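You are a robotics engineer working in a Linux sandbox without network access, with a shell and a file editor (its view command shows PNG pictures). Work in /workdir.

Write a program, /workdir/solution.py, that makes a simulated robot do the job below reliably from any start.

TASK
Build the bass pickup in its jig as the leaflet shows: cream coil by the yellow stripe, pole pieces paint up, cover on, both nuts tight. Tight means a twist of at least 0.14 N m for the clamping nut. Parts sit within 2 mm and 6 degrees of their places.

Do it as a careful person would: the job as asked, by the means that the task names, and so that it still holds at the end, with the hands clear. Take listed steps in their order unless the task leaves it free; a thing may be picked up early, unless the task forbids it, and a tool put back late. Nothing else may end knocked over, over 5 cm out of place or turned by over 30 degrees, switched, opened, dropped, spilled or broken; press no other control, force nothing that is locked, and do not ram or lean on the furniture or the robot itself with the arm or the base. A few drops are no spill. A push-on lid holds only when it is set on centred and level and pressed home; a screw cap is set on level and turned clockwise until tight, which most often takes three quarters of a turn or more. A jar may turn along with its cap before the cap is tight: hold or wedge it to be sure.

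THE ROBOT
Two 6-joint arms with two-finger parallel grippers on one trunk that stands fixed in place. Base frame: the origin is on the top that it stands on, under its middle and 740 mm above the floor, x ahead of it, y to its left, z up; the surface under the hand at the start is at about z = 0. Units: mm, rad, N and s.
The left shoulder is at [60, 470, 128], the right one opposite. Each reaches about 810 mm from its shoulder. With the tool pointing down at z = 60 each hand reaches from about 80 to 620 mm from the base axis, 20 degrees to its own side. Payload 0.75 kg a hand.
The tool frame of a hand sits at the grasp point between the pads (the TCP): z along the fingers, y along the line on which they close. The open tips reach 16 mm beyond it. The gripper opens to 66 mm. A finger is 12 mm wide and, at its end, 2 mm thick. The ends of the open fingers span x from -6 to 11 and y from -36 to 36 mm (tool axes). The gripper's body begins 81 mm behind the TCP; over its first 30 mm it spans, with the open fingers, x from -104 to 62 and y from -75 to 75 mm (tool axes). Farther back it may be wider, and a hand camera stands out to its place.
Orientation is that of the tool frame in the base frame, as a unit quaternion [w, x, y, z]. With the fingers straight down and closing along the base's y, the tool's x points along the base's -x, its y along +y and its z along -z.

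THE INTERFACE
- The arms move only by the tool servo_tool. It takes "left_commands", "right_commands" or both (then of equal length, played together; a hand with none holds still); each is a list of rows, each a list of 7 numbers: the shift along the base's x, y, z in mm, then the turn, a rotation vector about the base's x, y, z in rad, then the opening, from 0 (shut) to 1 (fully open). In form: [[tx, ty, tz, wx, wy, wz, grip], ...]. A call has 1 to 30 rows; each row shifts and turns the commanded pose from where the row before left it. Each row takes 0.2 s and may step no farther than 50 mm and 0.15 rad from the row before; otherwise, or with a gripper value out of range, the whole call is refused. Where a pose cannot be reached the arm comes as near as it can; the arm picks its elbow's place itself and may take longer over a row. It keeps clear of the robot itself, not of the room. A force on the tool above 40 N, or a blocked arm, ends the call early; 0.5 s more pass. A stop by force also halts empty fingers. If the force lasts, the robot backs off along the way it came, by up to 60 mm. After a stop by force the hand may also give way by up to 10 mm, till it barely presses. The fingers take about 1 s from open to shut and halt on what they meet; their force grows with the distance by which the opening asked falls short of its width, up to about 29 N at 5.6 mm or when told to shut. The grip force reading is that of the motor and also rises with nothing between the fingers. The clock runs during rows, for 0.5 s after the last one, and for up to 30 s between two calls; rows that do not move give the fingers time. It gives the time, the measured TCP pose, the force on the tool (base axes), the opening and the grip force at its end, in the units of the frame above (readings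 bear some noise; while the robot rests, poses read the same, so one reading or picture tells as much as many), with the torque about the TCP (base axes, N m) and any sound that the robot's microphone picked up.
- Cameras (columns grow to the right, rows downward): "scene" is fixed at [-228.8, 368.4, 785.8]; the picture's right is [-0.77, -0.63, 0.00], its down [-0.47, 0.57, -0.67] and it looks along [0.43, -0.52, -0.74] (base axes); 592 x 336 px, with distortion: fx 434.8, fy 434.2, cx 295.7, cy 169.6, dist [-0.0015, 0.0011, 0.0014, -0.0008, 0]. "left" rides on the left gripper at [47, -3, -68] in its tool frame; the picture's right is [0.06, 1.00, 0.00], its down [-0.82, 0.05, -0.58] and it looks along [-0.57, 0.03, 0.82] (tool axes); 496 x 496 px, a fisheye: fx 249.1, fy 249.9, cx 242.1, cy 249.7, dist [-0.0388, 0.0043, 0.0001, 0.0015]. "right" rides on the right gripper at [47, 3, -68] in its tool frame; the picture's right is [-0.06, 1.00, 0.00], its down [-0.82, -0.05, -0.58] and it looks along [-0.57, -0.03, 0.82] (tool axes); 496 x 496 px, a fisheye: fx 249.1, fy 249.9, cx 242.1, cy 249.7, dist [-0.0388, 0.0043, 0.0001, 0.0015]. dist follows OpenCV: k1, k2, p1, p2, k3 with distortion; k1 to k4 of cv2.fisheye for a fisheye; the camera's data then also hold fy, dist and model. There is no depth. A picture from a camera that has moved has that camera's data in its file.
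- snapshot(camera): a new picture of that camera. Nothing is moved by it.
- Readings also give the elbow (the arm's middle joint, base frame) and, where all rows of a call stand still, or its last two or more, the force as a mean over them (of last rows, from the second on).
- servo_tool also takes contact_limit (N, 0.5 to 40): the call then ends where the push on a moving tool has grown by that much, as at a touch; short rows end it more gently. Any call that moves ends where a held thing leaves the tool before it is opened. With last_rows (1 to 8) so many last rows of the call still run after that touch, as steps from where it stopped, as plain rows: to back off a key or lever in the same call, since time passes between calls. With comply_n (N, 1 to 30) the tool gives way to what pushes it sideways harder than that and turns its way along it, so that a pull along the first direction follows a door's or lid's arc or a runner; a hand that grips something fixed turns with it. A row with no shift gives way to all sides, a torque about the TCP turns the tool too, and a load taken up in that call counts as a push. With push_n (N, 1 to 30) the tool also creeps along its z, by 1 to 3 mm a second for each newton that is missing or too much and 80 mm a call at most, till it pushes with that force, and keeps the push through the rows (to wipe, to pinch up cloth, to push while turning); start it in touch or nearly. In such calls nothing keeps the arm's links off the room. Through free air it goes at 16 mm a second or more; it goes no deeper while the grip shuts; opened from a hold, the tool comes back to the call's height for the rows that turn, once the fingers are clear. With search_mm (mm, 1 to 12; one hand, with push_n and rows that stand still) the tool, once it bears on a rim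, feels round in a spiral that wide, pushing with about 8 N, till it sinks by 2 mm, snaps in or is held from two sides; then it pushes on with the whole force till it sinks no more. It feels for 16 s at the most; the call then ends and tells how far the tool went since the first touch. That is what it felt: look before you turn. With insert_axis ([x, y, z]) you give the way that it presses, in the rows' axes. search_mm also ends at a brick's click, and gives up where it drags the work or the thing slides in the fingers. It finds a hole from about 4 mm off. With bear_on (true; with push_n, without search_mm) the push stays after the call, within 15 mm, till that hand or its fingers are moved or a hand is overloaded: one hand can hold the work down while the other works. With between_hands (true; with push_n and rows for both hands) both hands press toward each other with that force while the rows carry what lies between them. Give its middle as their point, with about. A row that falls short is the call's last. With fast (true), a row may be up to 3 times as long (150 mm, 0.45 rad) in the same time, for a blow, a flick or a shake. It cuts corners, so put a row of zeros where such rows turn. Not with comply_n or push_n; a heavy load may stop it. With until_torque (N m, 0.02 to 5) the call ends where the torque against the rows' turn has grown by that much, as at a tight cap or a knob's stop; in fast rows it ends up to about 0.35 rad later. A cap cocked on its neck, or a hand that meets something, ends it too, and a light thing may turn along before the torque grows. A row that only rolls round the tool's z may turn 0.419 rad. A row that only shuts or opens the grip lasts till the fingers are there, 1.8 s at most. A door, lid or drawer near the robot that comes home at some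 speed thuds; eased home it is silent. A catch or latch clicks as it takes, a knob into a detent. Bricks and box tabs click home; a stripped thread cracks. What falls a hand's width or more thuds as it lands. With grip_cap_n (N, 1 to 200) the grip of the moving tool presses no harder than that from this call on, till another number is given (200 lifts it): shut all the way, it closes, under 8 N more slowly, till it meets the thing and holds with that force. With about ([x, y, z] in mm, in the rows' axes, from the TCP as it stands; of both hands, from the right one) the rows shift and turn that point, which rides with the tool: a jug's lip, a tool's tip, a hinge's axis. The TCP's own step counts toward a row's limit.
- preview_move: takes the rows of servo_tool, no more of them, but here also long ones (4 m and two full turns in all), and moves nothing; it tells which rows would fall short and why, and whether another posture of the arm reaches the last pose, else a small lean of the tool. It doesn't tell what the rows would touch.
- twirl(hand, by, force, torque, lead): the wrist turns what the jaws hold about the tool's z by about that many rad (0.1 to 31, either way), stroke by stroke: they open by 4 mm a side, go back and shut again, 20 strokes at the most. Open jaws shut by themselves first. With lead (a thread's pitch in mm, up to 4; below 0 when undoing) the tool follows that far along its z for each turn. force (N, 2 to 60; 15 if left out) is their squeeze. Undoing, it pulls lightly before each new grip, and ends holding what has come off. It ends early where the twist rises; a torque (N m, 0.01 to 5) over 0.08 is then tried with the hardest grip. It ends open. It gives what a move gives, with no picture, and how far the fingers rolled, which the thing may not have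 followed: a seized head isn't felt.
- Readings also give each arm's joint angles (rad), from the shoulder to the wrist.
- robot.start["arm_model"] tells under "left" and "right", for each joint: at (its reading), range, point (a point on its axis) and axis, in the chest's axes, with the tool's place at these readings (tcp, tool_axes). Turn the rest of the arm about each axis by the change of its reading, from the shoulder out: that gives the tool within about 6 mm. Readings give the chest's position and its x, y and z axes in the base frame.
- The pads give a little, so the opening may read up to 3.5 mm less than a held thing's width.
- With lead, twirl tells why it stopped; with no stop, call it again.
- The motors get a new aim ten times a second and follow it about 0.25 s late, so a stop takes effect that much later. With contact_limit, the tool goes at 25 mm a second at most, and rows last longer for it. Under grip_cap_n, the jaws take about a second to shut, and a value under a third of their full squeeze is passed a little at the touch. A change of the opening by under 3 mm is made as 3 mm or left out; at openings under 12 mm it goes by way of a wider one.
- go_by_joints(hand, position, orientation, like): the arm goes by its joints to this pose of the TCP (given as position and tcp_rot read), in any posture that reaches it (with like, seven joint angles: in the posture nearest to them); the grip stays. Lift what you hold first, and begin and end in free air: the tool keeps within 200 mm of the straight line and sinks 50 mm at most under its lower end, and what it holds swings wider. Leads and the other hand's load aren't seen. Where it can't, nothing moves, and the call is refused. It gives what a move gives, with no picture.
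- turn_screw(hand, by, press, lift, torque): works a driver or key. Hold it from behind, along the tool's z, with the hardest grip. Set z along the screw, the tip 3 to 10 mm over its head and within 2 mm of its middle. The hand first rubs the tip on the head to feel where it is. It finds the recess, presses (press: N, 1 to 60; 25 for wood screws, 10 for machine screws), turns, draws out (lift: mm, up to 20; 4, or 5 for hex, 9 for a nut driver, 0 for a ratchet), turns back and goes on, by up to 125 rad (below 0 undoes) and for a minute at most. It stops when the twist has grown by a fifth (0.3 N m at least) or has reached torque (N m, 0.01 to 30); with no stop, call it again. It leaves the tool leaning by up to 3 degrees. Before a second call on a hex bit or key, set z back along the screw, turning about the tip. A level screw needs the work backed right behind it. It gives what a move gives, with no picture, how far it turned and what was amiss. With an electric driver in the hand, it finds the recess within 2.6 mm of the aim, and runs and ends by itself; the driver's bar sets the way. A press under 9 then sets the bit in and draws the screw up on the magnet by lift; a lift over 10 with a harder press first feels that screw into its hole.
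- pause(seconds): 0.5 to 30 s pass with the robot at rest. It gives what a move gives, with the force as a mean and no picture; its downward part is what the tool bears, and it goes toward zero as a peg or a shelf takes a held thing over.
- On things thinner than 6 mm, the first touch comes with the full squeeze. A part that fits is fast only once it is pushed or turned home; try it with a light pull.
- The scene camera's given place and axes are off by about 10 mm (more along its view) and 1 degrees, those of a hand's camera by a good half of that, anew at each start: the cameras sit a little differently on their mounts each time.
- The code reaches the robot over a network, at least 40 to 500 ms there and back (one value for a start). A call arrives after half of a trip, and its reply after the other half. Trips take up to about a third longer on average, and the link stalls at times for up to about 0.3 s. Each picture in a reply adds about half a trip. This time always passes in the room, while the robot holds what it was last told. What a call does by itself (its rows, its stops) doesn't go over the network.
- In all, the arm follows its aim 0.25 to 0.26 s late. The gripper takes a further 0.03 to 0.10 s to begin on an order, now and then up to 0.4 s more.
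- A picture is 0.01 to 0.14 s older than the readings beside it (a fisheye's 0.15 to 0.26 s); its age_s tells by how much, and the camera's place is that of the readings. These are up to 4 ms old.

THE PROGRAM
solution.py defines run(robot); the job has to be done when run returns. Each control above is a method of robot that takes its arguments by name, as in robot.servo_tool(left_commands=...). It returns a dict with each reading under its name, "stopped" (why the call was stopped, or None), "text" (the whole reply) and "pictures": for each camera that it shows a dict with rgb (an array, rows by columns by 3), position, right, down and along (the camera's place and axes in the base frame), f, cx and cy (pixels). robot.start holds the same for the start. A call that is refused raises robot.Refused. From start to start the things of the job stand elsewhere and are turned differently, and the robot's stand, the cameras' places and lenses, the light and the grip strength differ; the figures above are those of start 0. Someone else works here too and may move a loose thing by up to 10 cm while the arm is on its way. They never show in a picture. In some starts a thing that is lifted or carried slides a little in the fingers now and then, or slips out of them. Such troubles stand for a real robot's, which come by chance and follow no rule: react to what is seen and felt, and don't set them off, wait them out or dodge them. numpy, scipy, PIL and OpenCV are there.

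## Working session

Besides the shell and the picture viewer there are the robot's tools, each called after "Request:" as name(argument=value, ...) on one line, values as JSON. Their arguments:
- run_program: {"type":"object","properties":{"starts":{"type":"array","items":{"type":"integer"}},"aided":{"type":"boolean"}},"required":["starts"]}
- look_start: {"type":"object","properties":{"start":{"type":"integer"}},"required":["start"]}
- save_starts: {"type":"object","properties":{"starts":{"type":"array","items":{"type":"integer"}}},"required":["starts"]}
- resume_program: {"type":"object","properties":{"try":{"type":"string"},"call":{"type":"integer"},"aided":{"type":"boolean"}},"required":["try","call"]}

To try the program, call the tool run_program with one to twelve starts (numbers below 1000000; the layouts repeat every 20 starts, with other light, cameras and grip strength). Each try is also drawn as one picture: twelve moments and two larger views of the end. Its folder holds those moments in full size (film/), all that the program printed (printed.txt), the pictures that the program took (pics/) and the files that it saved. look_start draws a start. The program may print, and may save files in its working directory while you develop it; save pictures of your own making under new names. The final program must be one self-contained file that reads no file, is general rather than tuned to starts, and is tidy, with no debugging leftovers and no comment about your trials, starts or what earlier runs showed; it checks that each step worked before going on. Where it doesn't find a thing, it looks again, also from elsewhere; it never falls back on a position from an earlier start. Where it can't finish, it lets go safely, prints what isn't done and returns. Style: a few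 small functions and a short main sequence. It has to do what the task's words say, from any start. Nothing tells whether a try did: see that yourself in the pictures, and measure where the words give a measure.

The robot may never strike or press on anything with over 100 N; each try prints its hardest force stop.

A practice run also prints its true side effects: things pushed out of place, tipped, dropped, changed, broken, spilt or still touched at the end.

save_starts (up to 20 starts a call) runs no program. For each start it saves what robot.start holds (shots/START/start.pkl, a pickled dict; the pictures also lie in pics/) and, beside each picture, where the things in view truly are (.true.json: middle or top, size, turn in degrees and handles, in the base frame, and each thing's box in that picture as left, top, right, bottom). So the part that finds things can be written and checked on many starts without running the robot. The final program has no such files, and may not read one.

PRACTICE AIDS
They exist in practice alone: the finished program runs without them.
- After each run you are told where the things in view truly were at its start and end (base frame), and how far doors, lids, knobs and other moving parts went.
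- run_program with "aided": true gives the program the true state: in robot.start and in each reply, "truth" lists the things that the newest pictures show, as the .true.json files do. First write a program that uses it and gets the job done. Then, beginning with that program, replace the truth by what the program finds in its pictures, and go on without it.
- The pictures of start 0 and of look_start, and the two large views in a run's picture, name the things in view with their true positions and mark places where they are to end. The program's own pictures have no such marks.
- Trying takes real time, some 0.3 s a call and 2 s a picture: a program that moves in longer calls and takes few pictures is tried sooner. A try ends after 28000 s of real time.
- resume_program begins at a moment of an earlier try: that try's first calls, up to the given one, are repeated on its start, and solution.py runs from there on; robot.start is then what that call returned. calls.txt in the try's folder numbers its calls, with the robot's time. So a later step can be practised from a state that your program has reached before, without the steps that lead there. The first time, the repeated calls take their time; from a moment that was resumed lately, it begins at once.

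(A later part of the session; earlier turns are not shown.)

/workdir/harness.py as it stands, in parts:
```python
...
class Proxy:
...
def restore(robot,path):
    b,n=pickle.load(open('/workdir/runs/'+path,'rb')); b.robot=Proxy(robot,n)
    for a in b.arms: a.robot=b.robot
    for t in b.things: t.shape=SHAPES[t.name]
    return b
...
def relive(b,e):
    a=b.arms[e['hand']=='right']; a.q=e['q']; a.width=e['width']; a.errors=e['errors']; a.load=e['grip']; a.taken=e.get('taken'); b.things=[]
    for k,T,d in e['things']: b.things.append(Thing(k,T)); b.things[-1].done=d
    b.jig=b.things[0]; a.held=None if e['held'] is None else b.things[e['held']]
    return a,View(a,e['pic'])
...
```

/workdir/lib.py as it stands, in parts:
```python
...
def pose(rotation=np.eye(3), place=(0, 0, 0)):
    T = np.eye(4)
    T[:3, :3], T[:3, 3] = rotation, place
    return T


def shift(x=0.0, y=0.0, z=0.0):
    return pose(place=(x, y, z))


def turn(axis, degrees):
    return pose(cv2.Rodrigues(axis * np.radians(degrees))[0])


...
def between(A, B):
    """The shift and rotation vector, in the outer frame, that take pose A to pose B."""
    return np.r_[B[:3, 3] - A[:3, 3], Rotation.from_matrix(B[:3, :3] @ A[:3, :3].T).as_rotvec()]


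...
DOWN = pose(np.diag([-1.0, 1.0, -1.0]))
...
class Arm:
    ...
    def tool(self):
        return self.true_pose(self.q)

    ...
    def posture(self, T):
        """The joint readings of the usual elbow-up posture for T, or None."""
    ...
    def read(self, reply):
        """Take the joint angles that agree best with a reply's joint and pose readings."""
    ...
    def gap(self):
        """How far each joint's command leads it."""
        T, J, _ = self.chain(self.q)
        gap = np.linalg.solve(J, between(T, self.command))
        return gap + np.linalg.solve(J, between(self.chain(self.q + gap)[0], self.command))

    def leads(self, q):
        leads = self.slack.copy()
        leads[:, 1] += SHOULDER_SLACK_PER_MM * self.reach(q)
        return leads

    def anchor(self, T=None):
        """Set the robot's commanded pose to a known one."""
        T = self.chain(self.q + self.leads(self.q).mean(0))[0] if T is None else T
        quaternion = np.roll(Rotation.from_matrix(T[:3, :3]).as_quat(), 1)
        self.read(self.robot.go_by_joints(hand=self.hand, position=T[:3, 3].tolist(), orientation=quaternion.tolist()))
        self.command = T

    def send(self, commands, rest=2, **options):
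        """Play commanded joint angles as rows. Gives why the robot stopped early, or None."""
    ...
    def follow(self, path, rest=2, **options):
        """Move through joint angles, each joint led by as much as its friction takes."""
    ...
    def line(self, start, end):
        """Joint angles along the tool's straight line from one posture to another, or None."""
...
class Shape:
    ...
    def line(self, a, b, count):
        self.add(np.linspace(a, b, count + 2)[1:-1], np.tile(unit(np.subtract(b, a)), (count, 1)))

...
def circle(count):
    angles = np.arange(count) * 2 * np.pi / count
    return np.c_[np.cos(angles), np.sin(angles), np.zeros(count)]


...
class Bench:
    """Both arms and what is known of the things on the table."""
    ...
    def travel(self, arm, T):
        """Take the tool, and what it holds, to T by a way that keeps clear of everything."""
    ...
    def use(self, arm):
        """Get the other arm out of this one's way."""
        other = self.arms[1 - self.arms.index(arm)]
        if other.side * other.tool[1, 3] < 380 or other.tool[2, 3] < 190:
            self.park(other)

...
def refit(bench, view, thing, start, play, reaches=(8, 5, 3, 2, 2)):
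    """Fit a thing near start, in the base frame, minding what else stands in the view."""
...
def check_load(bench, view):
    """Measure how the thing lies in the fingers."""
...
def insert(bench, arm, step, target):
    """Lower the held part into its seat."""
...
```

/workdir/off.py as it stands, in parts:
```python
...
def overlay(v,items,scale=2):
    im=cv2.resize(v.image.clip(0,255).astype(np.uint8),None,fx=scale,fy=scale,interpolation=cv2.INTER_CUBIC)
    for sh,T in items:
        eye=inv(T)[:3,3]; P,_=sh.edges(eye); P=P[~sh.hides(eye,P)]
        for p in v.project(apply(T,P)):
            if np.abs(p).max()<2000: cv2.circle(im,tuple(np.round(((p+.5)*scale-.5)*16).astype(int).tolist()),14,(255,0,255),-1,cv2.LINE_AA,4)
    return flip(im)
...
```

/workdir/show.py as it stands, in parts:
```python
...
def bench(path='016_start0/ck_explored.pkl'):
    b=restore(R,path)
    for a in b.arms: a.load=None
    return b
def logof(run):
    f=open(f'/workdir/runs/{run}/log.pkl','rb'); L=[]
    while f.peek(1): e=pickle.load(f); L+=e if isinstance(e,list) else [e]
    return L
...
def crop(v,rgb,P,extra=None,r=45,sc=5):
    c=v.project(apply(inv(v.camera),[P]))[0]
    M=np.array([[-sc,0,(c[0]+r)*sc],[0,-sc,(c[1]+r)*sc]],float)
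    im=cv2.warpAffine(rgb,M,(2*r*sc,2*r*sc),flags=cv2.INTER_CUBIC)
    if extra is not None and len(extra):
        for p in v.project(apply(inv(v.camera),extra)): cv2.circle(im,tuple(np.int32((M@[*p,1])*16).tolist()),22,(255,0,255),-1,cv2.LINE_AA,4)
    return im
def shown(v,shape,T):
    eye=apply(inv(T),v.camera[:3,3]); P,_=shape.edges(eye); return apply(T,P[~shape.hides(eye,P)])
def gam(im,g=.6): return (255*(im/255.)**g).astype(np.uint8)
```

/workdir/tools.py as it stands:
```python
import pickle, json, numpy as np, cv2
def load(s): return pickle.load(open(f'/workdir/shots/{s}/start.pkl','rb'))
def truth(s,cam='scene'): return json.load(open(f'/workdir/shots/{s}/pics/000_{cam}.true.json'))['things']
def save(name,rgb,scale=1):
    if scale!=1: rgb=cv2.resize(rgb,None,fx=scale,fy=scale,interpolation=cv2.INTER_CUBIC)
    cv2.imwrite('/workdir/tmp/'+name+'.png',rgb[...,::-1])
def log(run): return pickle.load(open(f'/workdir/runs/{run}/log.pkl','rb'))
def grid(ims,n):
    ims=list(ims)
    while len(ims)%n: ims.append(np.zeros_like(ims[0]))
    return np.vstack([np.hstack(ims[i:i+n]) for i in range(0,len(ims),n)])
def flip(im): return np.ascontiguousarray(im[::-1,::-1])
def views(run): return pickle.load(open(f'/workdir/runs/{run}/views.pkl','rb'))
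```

```bash
cd /workdir && cat runs/023_start0/log.txt | tail -72 | cut -c1-90
```

```text
track cream 1.00 134 [ 0.3  1.2 -0.4 -0.1 -0.  -0.2]
[pic 7 call 125]
track cream 0.93 125 [-0.3  0.4  0.2 -0.   0.   0.1]
[pic 8 call 135]
load cream 0.91 108 [ 0.  -0.2  0.7 -0.2 -0.   0. ]
jig  0.77 98 [ 0.2 -0.3  0.4 -0.  -0.1 -0.2]
base plate 0.84 61 [ 0.  -0.6 -0.  -0.   0.   0.2]
[pic 9 call 138]
load cream 0.89 106 [ 0.1 -0.1  0.8 -0.6  0.   0.2]
jig  0.81 82 [-0.  -0.4  0.1  0.  -0.  -0.2]
base plate 0.80 59 [ 0.2 -0.6 -0.  -0.   0.   0.2]
settled 0.21
  lower 4.0 [0.38 0.25 5.19]
  lower -1.5 [0.27 0.23 0.53]
  lower -3 [0.26 0.14 0.57]
[pic 10 call 149]
===== black 8.99 left
[pic 11 call 152]
track black 0.87 117 [ 0.2  1.5 -0.   0.   0.   0.1]
[pic 12 call 154]
track black 0.83 111 [-0.2  0.2  0.1  0.1  0.   0. ]
[pic 13 call 164]
load black 0.69 83 [-0.1 -0.  -0.3  0.6 -0.   0. ]
jig  0.83 120 [ 0.3 -0.6 -0.4  0.1  0.  -0. ]
base plate 0.89 58 [ 0.3 -0.4  0.  -0.   0.   0.2]
[pic 14 call 168]
load black 0.73 88 [-0.1  0.  -0.2  0.2 -0.  -0. ]
jig  0.85 134 [ 1.4 -0.2  0.4 -0.1  0.1 -0.3]
base plate 0.75 63 [-0.5 -0.6 -0.  -0.   0.   0.6]
settled 0.62
  lower 4.6 [-0.58  1.04  3.42]
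  lower -0.9 [-0.08 -0.05  0.16]
  lower -3 [-0.07 -0.28 -0.27]
[pic 15 call 179]
===== blue 5.12 right
[pic 16 call 183]
track blue 0.86 50 [ 0.1 -0.5 -0.  -0.  -0.  -0. ]
[pic 17 call 186]
track blue 0.97 56 [-0.4 -0.4  0.1 -0.  -0.  -0. ]
[pic 18 call 193]
load blue 0.47 27 [ 0.  0.  0. -0.  0.  0.]
jig  0.85 180 [ 0.4  0.5 -0.   0.1 -0.1 -0. ]
base black 0.93 84 [ 0.3 -0.3  0.   0.  -0.   0.1]
[pic 19 call 195]
load blue 0.59 34 [-0.3  0.   0.  -0.   0.   0. ]
jig  0.84 174 [ 0.4  0.5 -0.2  0.1 -0.1  0. ]
base black 1.00 64 [ 0.2 -0.3  0.  -0.  -0.   0.1]
settled 0.31
  lower 8.8 [-0.19 -0.75  7.93]
  lower 3.3 [-0.37 -0.85  2.47]
  lower -2.2 [-0.17 -0.24 -0.04]
  lower -3 [0.04 0.15 0.01]
[pic 20 call 206]
===== blue 5.21 right
[pic 21 call 209]
track blue 0.88 51 [-0.3 -0.8 -0.  -0.  -0.  -0. ]
[pic 22 call 212]
track blue 1.00 58 [-0.1 -0.2  0.   0.  -0.   0. ]
[pic 23 call 222]
load blue 0.62 36 [ 0.1  0.   0.  -0.   0.   0. ]
jig  0.83 148 [ 0.6  0.7 -1.2  0.1 -0.  -0. ]
base black 0.82 65 [0.6 0.1 0.  0.  0.  0.4]
[pic 24 call 226]
load blue 0.53 31 [-0.2  0.   0.  -0.   0.  -0. ]
jig  0.89 134 [ 0.6  0.6 -1.4  0.1 -0.  -0.1]
base black 0.79 55 [0.4 0.7 0.  0.  0.  0.4]
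settled 0.26
  lower 9.1 [ 0.21  0.95 12.5 ]
  lower 3.6 [ 0.86  1.95 11.51]
felt [1.75 2.5  9.2 ]
[pic 25 call 237]
load blue 0.45 26 [ 2.4  0.   0.  -0.   0.   0. ]
```

```bash
cd /workdir && cat > t.py <<'E'
from show import *
lib.log=lambda *a:None
b=bench(); L=logof('023_start0'); ims=[]; top=[]
for i in (19,23,24,25):
    a,v=relive(b,L[i]); t=a.held
    try: check_load(b,v)
    except Trouble: pass
    t.pose=v.tool@a.load; coil=[t for t in b.things if t.kind=='black'][0]
    j=refit(b,v,b.jig,b.jig.pose,JIG_PLAY); c=refit(b,v,coil,j.pose@inv(b.jig.pose)@coil.pose,BUILT_IN,(4,3,2,2))
    ims.append(crop(v,gam(L[i]['pic']['rgb']),t.middle,np.vstack([shown(v,t.shape,t.pose),shown(v,coil.shape,c.pose)]),r=45,sc=5))
    top.append(cv2.resize(overlay(v,[(b.jig.shape,inv(v.camera)@j.pose)]),(450,450),interpolation=cv2.INTER_AREA))
save('s',grid(top+ims,4))
E
python t.py
```

```text
(no output)
```

View /workdir/tmp/s.png

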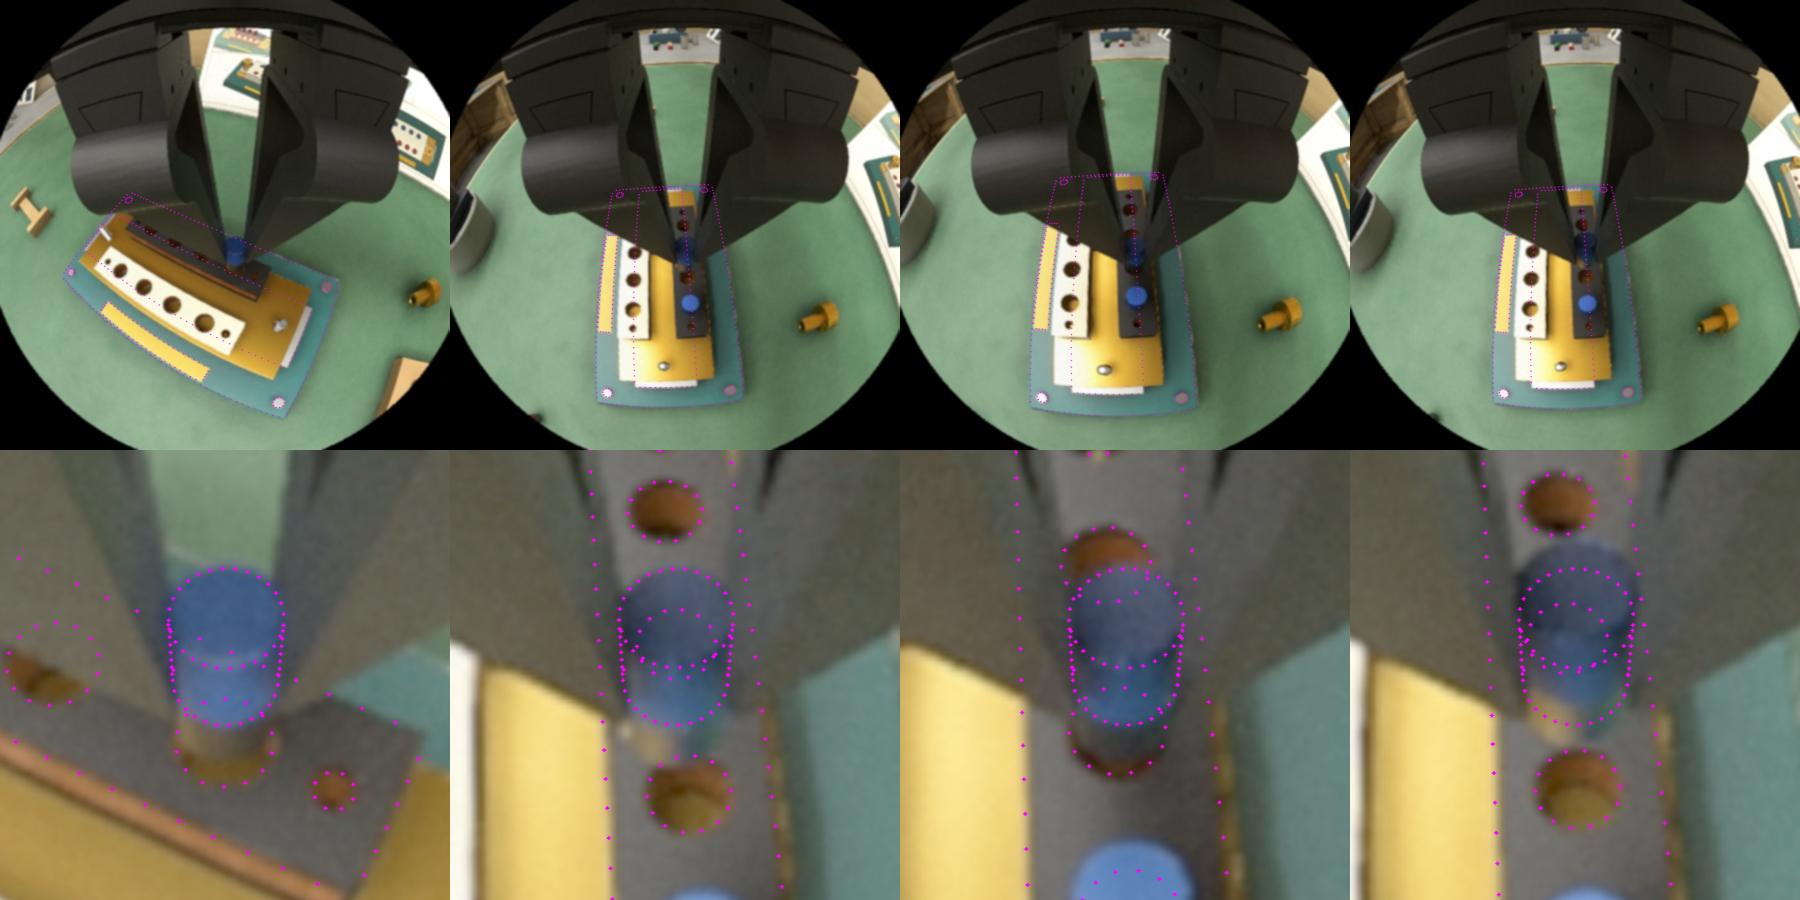

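```bash
cd /workdir && cat > solution.py <<'E'
import sys; sys.path.insert(0,'/workdir')
from harness import *
def run(robot):
    b=restore(robot,'023_start0/ck_s3.pkl'); arm=b.arms[1]; rng=np.random.default_rng(1); D=[]
    for T in (shift(z=25)@arm.tool, shift(200,-150,90)@DOWN):
        b.travel(arm,T); q0=arm.q
        for k in range(60):
            lo,hi=arm.leads(arm.q); mid,half=(lo+hi)/2,(hi-lo)/2
            s=np.where(np.abs(arm.q-q0)>np.radians(.6),np.sign(q0-arm.q),rng.choice([-1,1],6))
            g=mid+s*(half*.5+rng.uniform(0,1,6)*(half*.5+np.radians(.45)))
            qa=arm.q; arm.send([arm.q+g],rest=2); qb=arm.q
            arm.send([arm.q+mid],rest=1); D.append(np.degrees([g,qb-qa,arm.q-qb,lo,hi]))
    np.save('D.npy',np.array(D))
E
cat > plot.py <<'E'
import numpy as np,cv2
def scatter(series,xr,yr,size=300,title=''):
    im=np.full((size,size,3),255,np.uint8); f=lambda x,y:(int((x-xr[0])/(xr[1]-xr[0])*size),int(size-(y-yr[0])/(yr[1]-yr[0])*size))
    for t in np.arange(-3,3.01,.2):
        c=(120,120,120) if abs(t)<1e-6 else (228,228,228)
        cv2.line(im,f(t,yr[0]),f(t,yr[1]),c); cv2.line(im,f(xr[0],t),f(xr[1],t),c)
    for x,y,c in series:
        for a,b in zip(x,y): cv2.circle(im,f(a,b),2,c,-1)
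    cv2.putText(im,title,(4,14),0,.45,(0,0,0)); cv2.rectangle(im,(0,0),(size-1,size-1),(0,0,0)); return im
E
```

```text
(no output)
```

Request:
resume_program(try="023_start0", call=206)

```text
start 0: the program ran to its end; ended at 603 s after 243 calls; force stops 1, the hardest at 40 N; side effects: none; picture: runs/024_start0/film.png
truly, at the start (base frame, mm): pickup baseplate middle [233.0, 185.0, 18.0], turned -90.0 degrees; pickup coil middle [416.0, 22.0, 6.0], turned 140.0 degrees; pole piece middle [73.0, -230.0, 10.0], turned -43.0 degrees; pole piece middle [144.0, -315.0, 10.0], turned 14.0 degrees; pole piece middle [153.0, -176.0, 10.0], turned 116.0 degrees; pole piece middle [191.0, -347.0, 10.0], turned -127.0 degrees; pickup coil middle [317.0, 140.0, 6.0], turned 90.0 degrees; pole piece middle [173.0, -229.0, 10.0], turned 5.0 degrees; pole piece middle [222.0, -330.0, 14.0], turned -90.0 degrees; pole piece middle [205.0, -193.0, 10.0], turned 113.0 degrees; pole piece middle [114.0, -221.0, 10.0], turned 143.0 degrees; pickup cover middle [426.0, 152.0, 10.0], turned -117.0 degrees; clamping nut middle [379.0, -98.0, 11.0], turned -174.0 degrees; clamping nut middle [330.0, -231.0, 11.0], turned 122.0 degrees; leaflet middle [602.0, -106.0, 133.0], turned -90.0 degrees
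truly, at the end (base frame, mm): pickup baseplate middle [235.0, 184.0, 18.0], turned -93.0 degrees; pickup coil middle [416.0, 22.0, 6.0], turned 140.0 degrees; pole piece middle [73.0, -230.0, 10.0], turned -43.0 degrees; pole piece middle [144.0, -315.0, 10.0], turned 14.0 degrees; pole piece middle [153.0, -176.0, 10.0], turned 116.0 degrees; pole piece middle [191.0, -347.0, 10.0], turned -127.0 degrees; pickup coil middle [317.0, 140.0, 6.0], turned 90.0 degrees; pole piece middle [173.0, -229.0, 10.0], turned 5.0 degrees; pole piece middle [222.0, -330.0, 14.0], turned -90.0 degrees; pole piece middle [280.0, -80.0, 38.0], turned 109.0 degrees; pole piece middle [114.0, -221.0, 10.0], turned 143.0 degrees; pickup cover middle [426.0, 152.0, 10.0], turned -117.0 degrees; clamping nut middle [379.0, -98.0, 11.0], turned -174.0 degrees; clamping nut middle [330.0, -231.0, 11.0], turned 122.0 degrees; leaflet middle [602.0, -106.0, 133.0], turned -90.0 degrees
```

```bash
cd /workdir && cat > t.py <<'E'
from plot import *
from tools import save,grid
D=np.load('runs/024_start0/D.npy'); ims=[]
for P in (D[:60],D[60:]):
    for j in range(6):
        m=(P[0,3,j]+P[0,4,j])/2
        ims.append(scatter([(P[:,0,j]-m,P[:,1,j],(200,0,0)),(P[:,0,j]-m,P[:,2,j],(0,0,220)),(P[0,3:,j]-m,[-.6,-.6],(0,160,0))],(-1.1,1.1),(-.8,.8),title=f'J{j+1} mid {m:.2f}'))
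save('s',grid(ims,6))
E
python t.py
```

```text
(no output)
```

View /workdir/tmp/s.png

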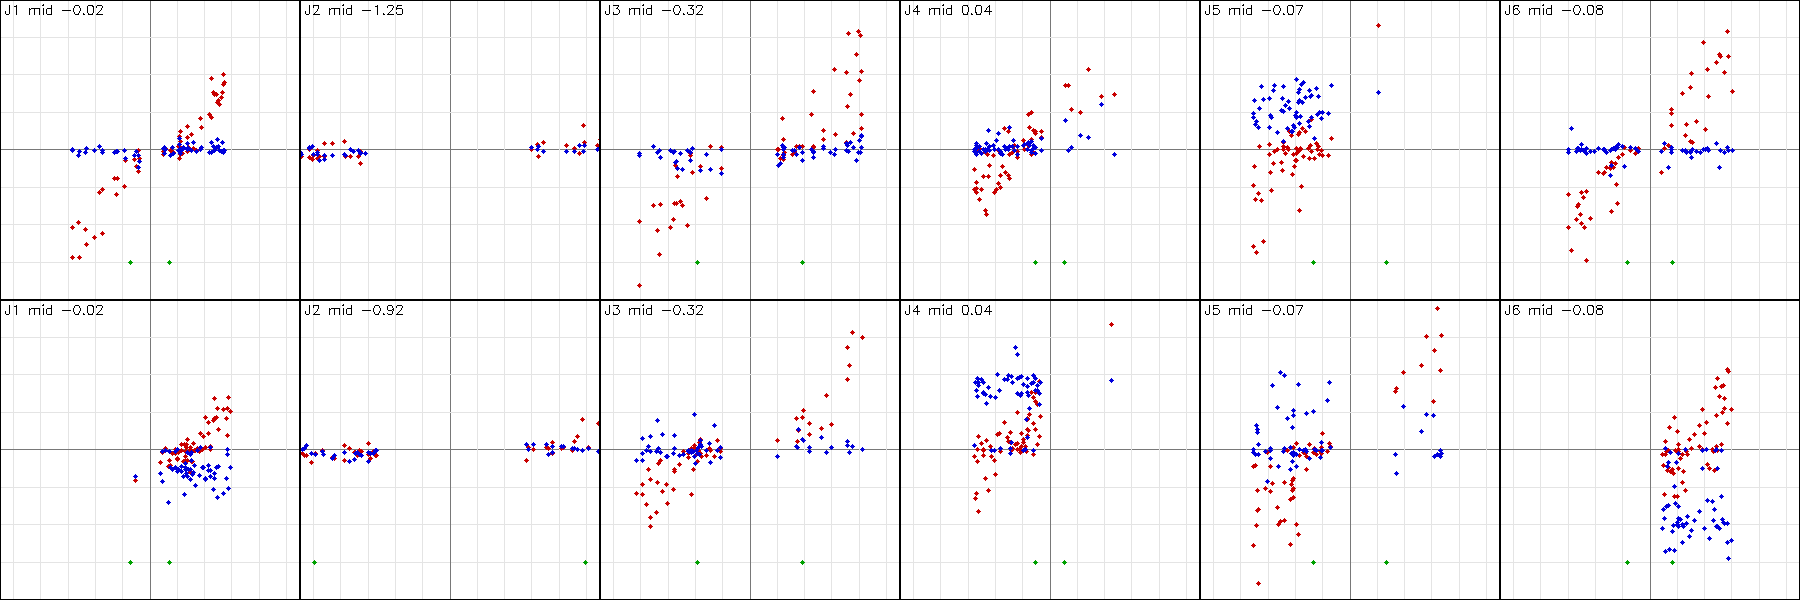

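```bash
cd /workdir && head -3 runs/023_start0/calls.txt; sed -n '78,84p;204,208p' runs/023_start0/calls.txt; echo; head -3 runs/024_start0/calls.txt;  sed -n '78,84p;204,208p' runs/024_start0/calls.txt; grep -v 'servo_tool$\|snapshot$' runs/024_start0/calls.txt runs/023_start0/calls.txt| head; cat runs/024_start0/printed.txt; ls runs/024_start0
```

```text
1 0.8 s go_by_joints
2 2.9 s servo_tool
3 3.7 s go_by_joints
78 136.8 s servo_tool
79 138.1 s servo_tool
80 138.2 s snapshot
81 143.0 s servo_tool
82 144.0 s servo_tool
83 144.1 s snapshot
84 146.0 s servo_tool
204 318.1 s servo_tool
205 320.0 s servo_tool
206 320.1 s snapshot
207 324.1 s servo_tool
208 325.2 s servo_tool

1 0.8 s go_by_joints
2 2.9 s servo_tool
3 3.7 s go_by_joints
78 136.8 s servo_tool
79 138.1 s servo_tool
80 138.2 s snapshot
81 143.0 s servo_tool
82 144.0 s servo_tool
83 144.1 s snapshot
84 146.0 s servo_tool
204 320.2 s servo_tool
205 322.1 s servo_tool
206 322.2 s snapshot
207 323.3 s servo_tool
208 324.6 s servo_tool
runs/024_start0/calls.txt:1 0.8 s go_by_joints
runs/024_start0/calls.txt:3 3.7 s go_by_joints
runs/023_start0/calls.txt:1 0.8 s go_by_joints
runs/023_start0/calls.txt:3 3.7 s go_by_joints
runs/023_start0/calls.txt:233 374.5 s go_by_joints
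D.npy
calls.txt
film
film.png
pics
printed.txt
solution.py
```

View /workdir/runs/024_start0/film/00_0s.png

```text
The path /workdir/runs/024_start0/film/00_0s.png does not exist. Please provide a valid path.
```

View /workdir/runs/024_start0/film.png

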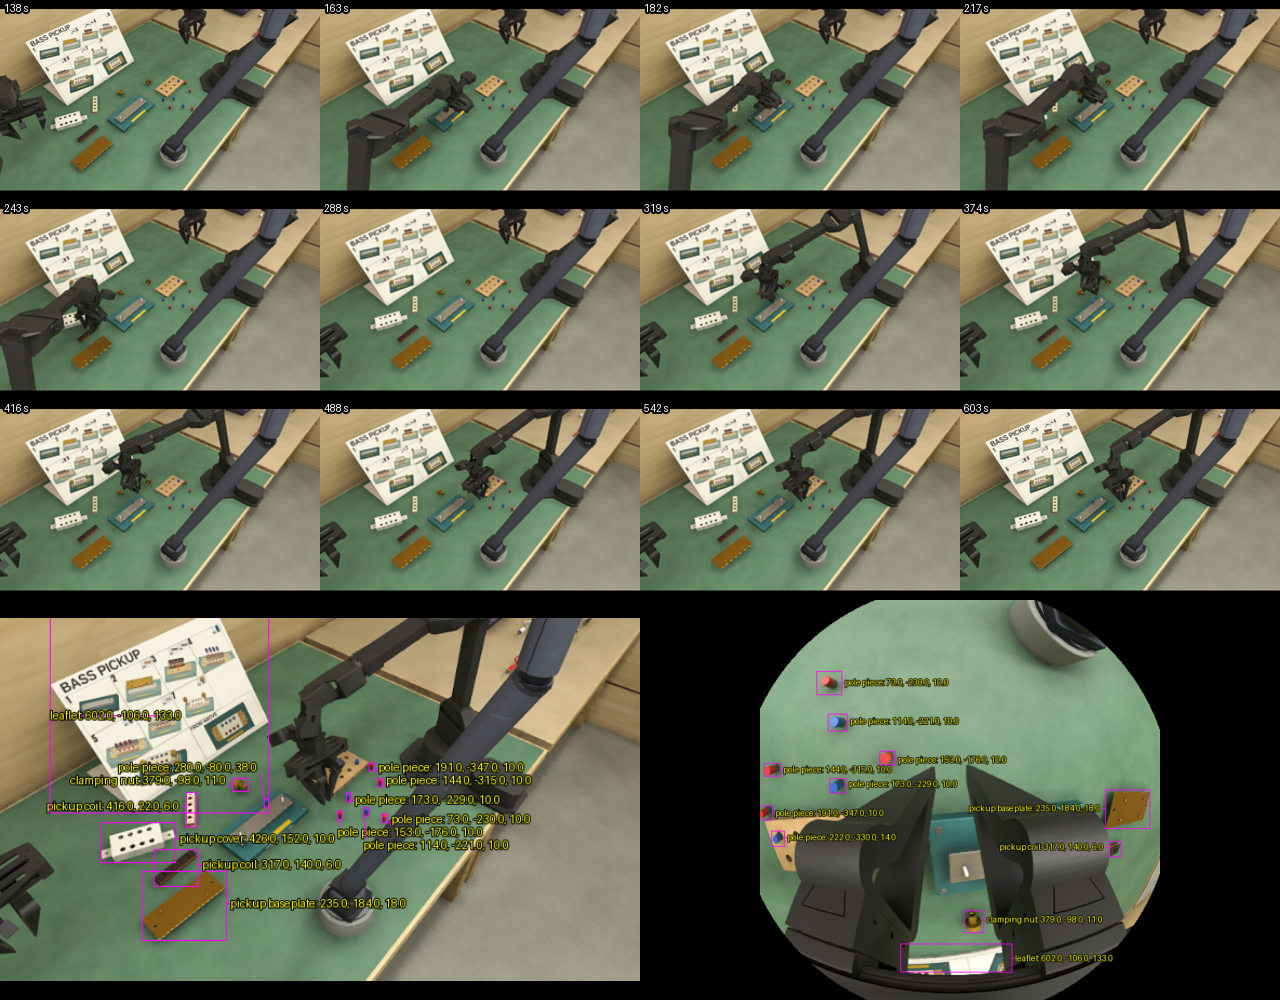

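```bash
cd /workdir && paste runs/023_start0/calls.txt runs/024_start0/calls.txt | awk '{d=$6-$2; if (d-p>0.25||p-d>0.25) print; p=d}' | head -12
```

```text
94 159.9 s servo_tool	94 160.7 s servo_tool
115 189.0 s servo_tool	115 190.2 s servo_tool
146 232.3 s servo_tool	146 234.1 s servo_tool
176 275.4 s servo_tool	176 277.4 s servo_tool
188 296.6 s servo_tool	188 298.3 s servo_tool
203 317.1 s servo_tool	203 319.1 s servo_tool
207 324.1 s servo_tool	207 323.3 s servo_tool
209 325.3 s snapshot	209 325.8 s servo_tool
210 327.1 s servo_tool	210 326.9 s servo_tool
211 328.7 s servo_tool	211 328.2 s servo_tool
212 328.9 s snapshot	212 329.2 s servo_tool
213 330.6 s servo_tool	213 330.5 s servo_tool
```

```bash
cd /workdir && cat > solution.py <<'E'
import sys; sys.path.insert(0,'/workdir')
from harness import *
def run(robot):
    b=Bench(Proxy(robot)); rng=np.random.default_rng(1); D=[]
    for arm in b.arms: arm.anchor(); arm.follow(arm.line(arm.q,arm.posture(shift(230,*arm.tool[1:3,3])@DOWN)))
    arm=b.arms[1]; b.use(arm)
    for T in (shift(260,20,80)@DOWN, shift(200,-130,80)@DOWN):
        b.travel(arm,T); q0=arm.q
        for k in range(60):
            lo,hi=arm.leads(arm.q); mid,half=(lo+hi)/2,(hi-lo)/2
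            s=np.where(np.abs(arm.q-q0)>np.radians(.6),np.sign(q0-arm.q),rng.choice([-1,1],6))
            g=mid+s*(half*.6+rng.uniform(0,1,6)*(half*.4+np.radians(.5)))
            qa=arm.q; arm.send([arm.q+g],rest=2); qb=arm.q
            arm.send([arm.q+mid],rest=1); D.append(np.degrees([g,qb-qa,arm.q-qb,lo,hi]))
    np.save('D.npy',np.array(D)); print(arm.points)
E
cat > t.py <<'E'
from plot import *
from tools import save,grid
import glob
ims=[]; Ds=[np.load(f) for f in sorted(glob.glob('runs/025_*/D.npy'))]
for sl in (slice(0,60),slice(60,120)):
    for j in range(6):
        S=[]
        for D,c in zip(Ds,((200,0,0),(230,140,0),(160,0,200))):
            P=D[sl]; m=(P[0,3,j]+P[0,4,j])/2
            S+=[(P[:,0,j]-m,P[:,1,j],c),(P[:,0,j]-m,P[:,2,j],(0,0,220)),(P[0,3:,j]-m,[-.6,-.6],(0,160,0))]
        ims.append(scatter(S,(-1,1) if j!=1 else (-2,2),(-.8,.8),title=f'J{j+1} mid {m:.2f}'))
save('s',grid(ims,6))
E
```

```text
(no output)
```

Request:
run_program(starts=[0,22])

```text
start 0: the program ran to its end; ended at 291 s after 247 calls; force stops 0; side effects: none; picture: runs/025_start0/film.png
truly, at the start (base frame, mm): pickup baseplate middle [233.0, 185.0, 18.0], turned -90.0 degrees; pickup coil middle [416.0, 22.0, 6.0], turned 140.0 degrees; pole piece middle [73.0, -230.0, 10.0], turned -43.0 degrees; pole piece middle [144.0, -315.0, 10.0], turned 14.0 degrees; pole piece middle [153.0, -176.0, 10.0], turned 116.0 degrees; pole piece middle [191.0, -347.0, 10.0], turned -127.0 degrees; pickup coil middle [317.0, 140.0, 6.0], turned 90.0 degrees; pole piece middle [173.0, -229.0, 10.0], turned 5.0 degrees; pole piece middle [222.0, -330.0, 14.0], turned -90.0 degrees; pole piece middle [205.0, -193.0, 10.0], turned 113.0 degrees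; pole piece middle [114.0, -221.0, 10.0], turned 143.0 degrees; pickup cover middle [426.0, 152.0, 10.0], turned -117.0 degrees; clamping nut middle [379.0, -98.0, 11.0], turned -174.0 degrees; clamping nut middle [330.0, -231.0, 11.0], turned 122.0 degrees; leaflet middle [602.0, -106.0, 133.0], turned -90.0 degrees
truly, at the end (base frame, mm): pickup baseplate middle [233.0, 185.0, 18.0], turned -90.0 degrees; pickup coil middle [416.0, 22.0, 6.0], turned 140.0 degrees; pole piece middle [73.0, -230.0, 10.0], turned -43.0 degrees; pole piece middle [144.0, -315.0, 10.0], turned 14.0 degrees; pole piece middle [153.0, -176.0, 10.0], turned 116.0 degrees; pole piece middle [191.0, -347.0, 10.0], turned -127.0 degrees; pickup coil middle [317.0, 140.0, 6.0], turned 90.0 degrees; pole piece middle [173.0, -229.0, 10.0], turned 5.0 degrees; pole piece middle [222.0, -330.0, 14.0], turned -90.0 degrees; pole piece middle [205.0, -193.0, 10.0], turned 113.0 degrees; pole piece middle [114.0, -221.0, 10.0], turned 143.0 degrees; pickup cover middle [426.0, 152.0, 10.0], turned -117.0 degrees; clamping nut middle [379.0, -98.0, 11.0], turned -174.0 degrees; clamping nut middle [330.0, -231.0, 11.0], turned 122.0 degrees; leaflet middle [602.0, -106.0, 133.0], turned -90.0 degrees
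[[  60.  -469.9   79.8]
 [  60.  -469.9  127.8]
 [ 108.6 -412.9  424.4]
 [ 237.7 -261.5  444.2]
 [ 302.2 -185.8  454.1]
 [ 301.6 -186.3  349.4]]

start 22: the program ran to its end; ended at 292 s after 249 calls; force stops 0; side effects: none; picture: runs/025_start22/film.png
truly, at the start (base frame, mm): pickup baseplate middle [133.0, 235.0, 18.0], turned -90.0 degrees; pickup coil middle [199.0, 164.0, 6.0], turned 75.0 degrees; pole piece middle [52.0, -145.0, 10.0], turned 166.0 degrees; pole piece middle [64.0, -103.0, 10.0], turned -132.0 degrees; pole piece middle [190.0, -291.0, 10.0], turned 159.0 degrees; pickup coil middle [371.0, 310.0, 6.0], turned -79.0 degrees; pole piece middle [101.0, -330.0, 10.0], turned -108.0 degrees; pole piece middle [277.0, -50.0, 10.0], turned 15.0 degrees; pickup cover middle [293.0, 170.0, 10.0], turned -63.0 degrees; clamping nut middle [337.0, -83.0, 11.0], turned 99.0 degrees; clamping nut middle [364.0, -287.0, 11.0], turned -49.0 degrees; leaflet middle [487.0, 4.0, 133.0], turned -87.0 degrees
truly, at the end (base frame, mm): pickup baseplate middle [133.0, 235.0, 18.0], turned -90.0 degrees; pickup coil middle [199.0, 164.0, 6.0], turned 75.0 degrees; pole piece middle [190.0, -291.0, 10.0], turned 159.0 degrees; pickup coil middle [371.0, 310.0, 6.0], turned -79.0 degrees; pole piece middle [101.0, -330.0, 10.0], turned -108.0 degrees; pole piece middle [277.0, -50.0, 10.0], turned 15.0 degrees; pickup cover middle [293.0, 170.0, 10.0], turned -63.0 degrees; clamping nut middle [337.0, -83.0, 11.0], turned 99.0 degrees; clamping nut middle [364.0, -287.0, 11.0], turned -49.0 degrees; leaflet middle [487.0, 4.0, 133.0], turned -87.0 degrees
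[[  60.  -470.2   79.9]
 [  60.  -470.2  127.9]
 [ 144.3 -317.9  379.4]
 [ 236.2 -152.   443. ]
 [ 282.1  -69.   474.7]
 [ 281.5  -70.1  370. ]]
```

```bash
cd /workdir && python t.py
```

```text
(no output)
```

View /workdir/tmp/s.png

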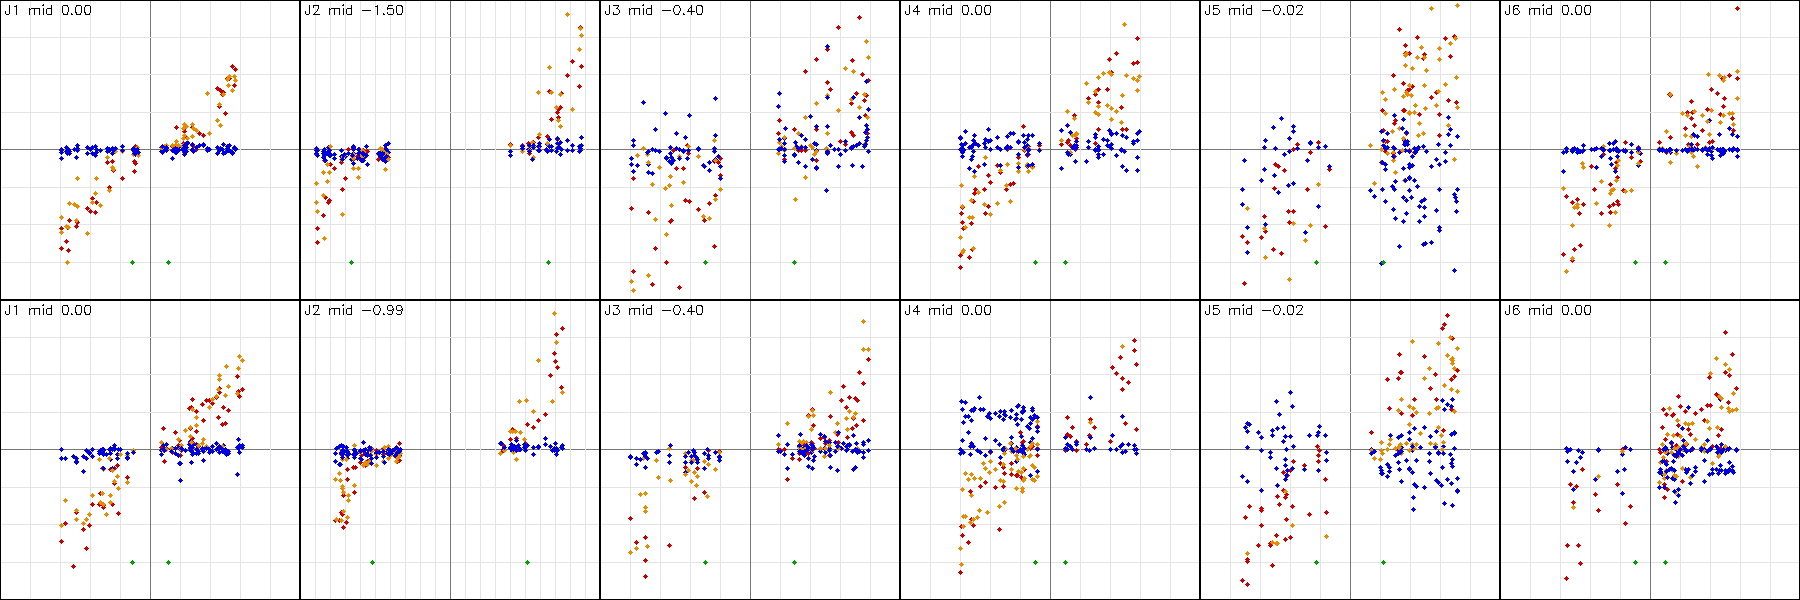

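View /workdir/tmp/s.png

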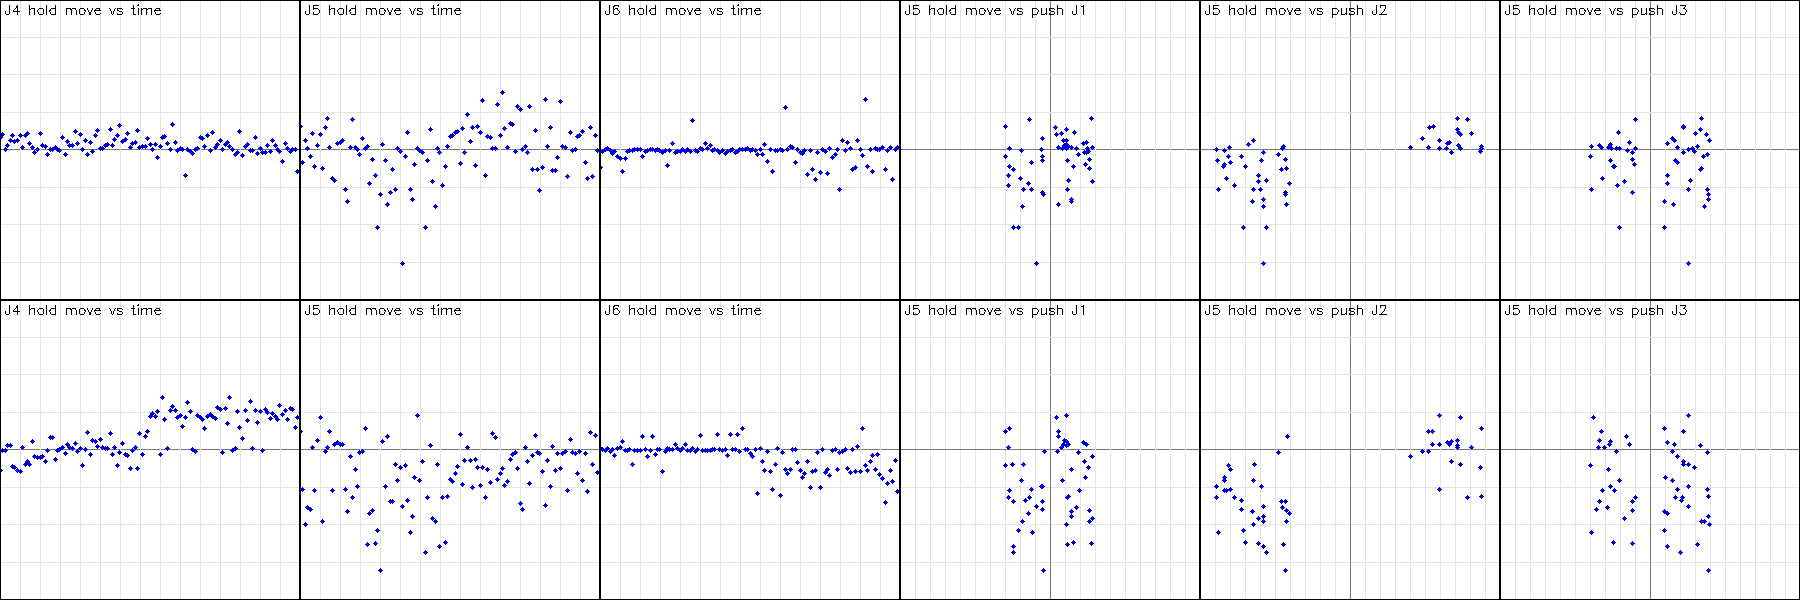

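```bash
cd /workdir && cat > solution.py <<'E'
import sys; sys.path.insert(0,'/workdir')
from harness import *
def run(robot):
    b=Bench(Proxy(robot)); rng=np.random.default_rng(1); D=[]
    for arm in b.arms: arm.anchor(); arm.follow(arm.line(arm.q,arm.posture(shift(230,*arm.tool[1:3,3])@DOWN)))
    arm=b.arms[1]; b.use(arm); b.travel(arm,shift(260,20,80)@turn(Z,70)@DOWN); b.travel(arm,shift(100,-200,80)@turn(Z,-60)@turn(Y,-20)@DOWN); b.travel(arm,shift(250,-20,80)@DOWN)
    def ramp(goal,n,rest):
        c=arm.q+arm.gap(); arm.send([c+(goal-c)*s for s in np.linspace(0,1,n+1)[1:]],rest=rest)
    for phase,n in enumerate((1,1,6)):
        if phase==1: arm.anchor()
        q0=arm.q
        for k in range(40):
            lo,hi=arm.leads(arm.q); mid,half=(lo+hi)/2,(hi-lo)/2
            s=np.where(np.abs(arm.q-q0)>np.radians(.6),np.sign(q0-arm.q),rng.choice([-1,1],6))
            g=mid+s*(half*.6+rng.uniform(0,1,6)*(half*.4+np.radians(.5)))
            qa=arm.q; ramp(arm.q+g,n,2); qb=arm.q
            ramp(arm.q+mid,n,1); D.append(np.degrees([g,qb-qa,arm.q-qb,lo,hi]))
    np.save('D.npy',np.array(D))
E
cat > t.py <<'E'
from plot import *
from tools import save,grid
import glob
ims=[]; Ds=[np.load(f) for f in sorted(glob.glob('runs/026_*/D.npy'))]
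for sl in (slice(0,40),slice(40,80),slice(80,120)):
    for j in range(6):
        S=[]
        for D,c in zip(Ds,((200,0,0),(230,140,0),(160,0,200))):
            P=D[sl]; m=(P[0,3,j]+P[0,4,j])/2
            S+=[(P[:,0,j]-m,P[:,1,j],c),(P[:,0,j]-m,P[:,2,j],(0,0,220)),(P[0,3:,j]-m,[-.6,-.6],(0,160,0))]
        ims.append(scatter(S,(-1,1) if j!=1 else (-2,2),(-.8,.8),size=250,title=f'J{j+1} mid {m:.2f}'))
save('s',grid(ims,6))
E
```

```text
(no output)
```

Request:
run_program(starts=[22])

```text
start 22: the program ran to its end; ended at 378 s after 250 calls; force stops 0; side effects: none; picture: runs/026_start22/film.png
truly, at the start (base frame, mm): pickup baseplate middle [133.0, 235.0, 18.0], turned -90.0 degrees; pickup coil middle [199.0, 164.0, 6.0], turned 75.0 degrees; pole piece middle [52.0, -145.0, 10.0], turned 166.0 degrees; pole piece middle [64.0, -103.0, 10.0], turned -132.0 degrees; pole piece middle [190.0, -291.0, 10.0], turned 159.0 degrees; pickup coil middle [371.0, 310.0, 6.0], turned -79.0 degrees; pole piece middle [101.0, -330.0, 10.0], turned -108.0 degrees; pole piece middle [277.0, -50.0, 10.0], turned 15.0 degrees; pickup cover middle [293.0, 170.0, 10.0], turned -63.0 degrees; clamping nut middle [337.0, -83.0, 11.0], turned 99.0 degrees; clamping nut middle [364.0, -287.0, 11.0], turned -49.0 degrees; leaflet middle [487.0, 4.0, 133.0], turned -87.0 degrees
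truly, at the end (base frame, mm): pickup baseplate middle [133.0, 235.0, 18.0], turned -90.0 degrees; pickup coil middle [199.0, 164.0, 6.0], turned 75.0 degrees; pole piece middle [190.0, -291.0, 10.0], turned 159.0 degrees; pickup coil middle [371.0, 310.0, 6.0], turned -79.0 degrees; pole piece middle [101.0, -330.0, 10.0], turned -108.0 degrees; pole piece middle [277.0, -50.0, 10.0], turned 15.0 degrees; pickup cover middle [293.0, 170.0, 10.0], turned -63.0 degrees; clamping nut middle [337.0, -83.0, 11.0], turned 99.0 degrees; clamping nut middle [364.0, -287.0, 11.0], turned -49.0 degrees; leaflet middle [487.0, 4.0, 133.0], turned -87.0 degrees
```

```bash
cd /workdir && python t.py
```

```text
(no output)
```

View /workdir/tmp/s.png

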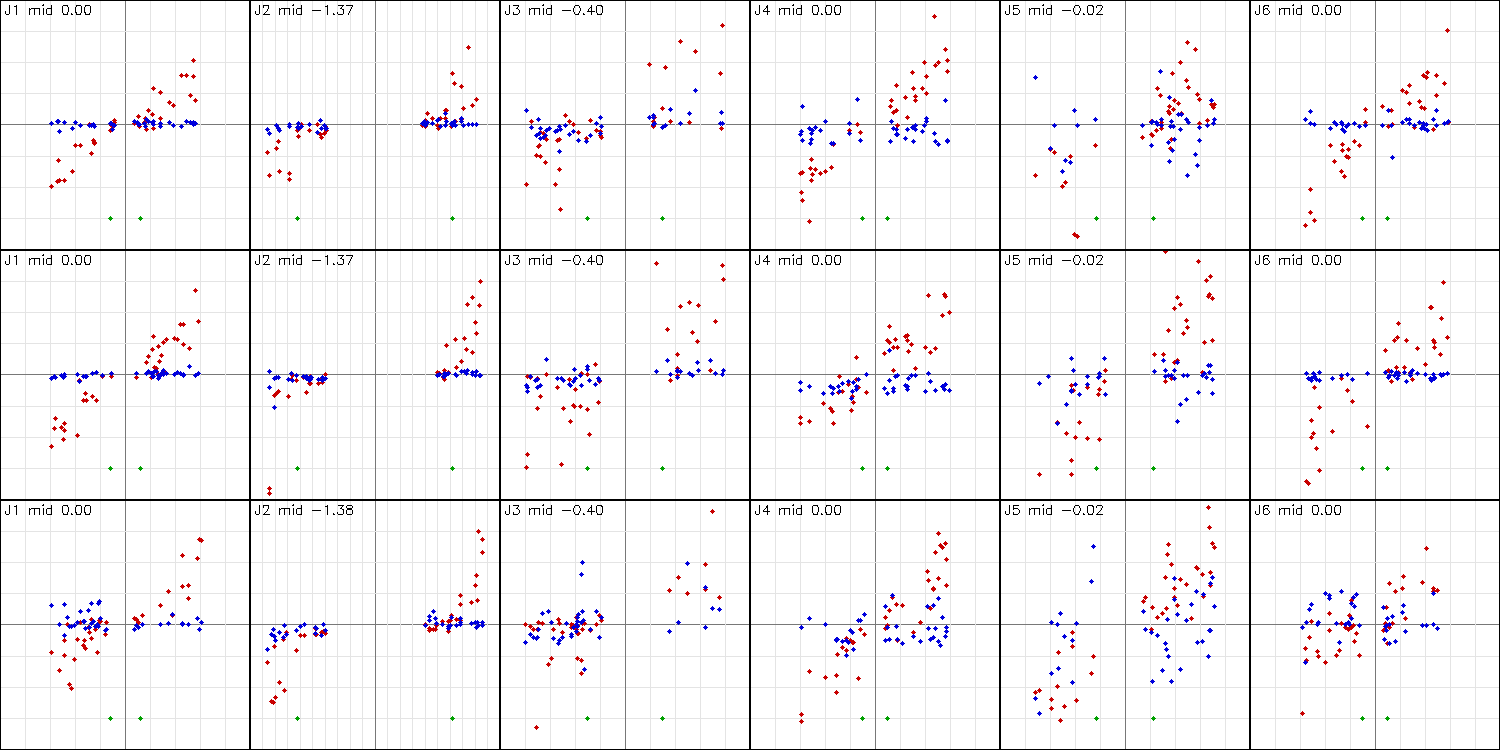

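```bash
cd /workdir && cat > solution.py <<'E'
import sys; sys.path.insert(0,'/workdir')
from harness import *
def run(robot):
    b=Bench(Proxy(robot)); arm=b.arms[1]
    def go(row,n):
        T=arm.tool
        for k in range(n): arm.read(robot.servo_tool(right_commands=[row+[1]]*30))
        d=between(T,arm.tool); print(row,n*30,'asked',np.array(row)*n*30*[1,1,1,57.3,57.3,57.3],'got',d*[1,1,1,57.3,57.3,57.3])
    go([0,0.3,0,0,0,0.002],1)
    go([0,0.04,0,0,0,0.0004],4)
    go([0,0.06,0,0,0,0.0006],4)
    go([0,0.14,0,0,0,0.0014],4)
    go([0,0.014,0,0,0,0.00014],8)
    print(arm.reply['text'][-600:]); print([k for k in arm.reply])
E
```

```text
(no output)
```

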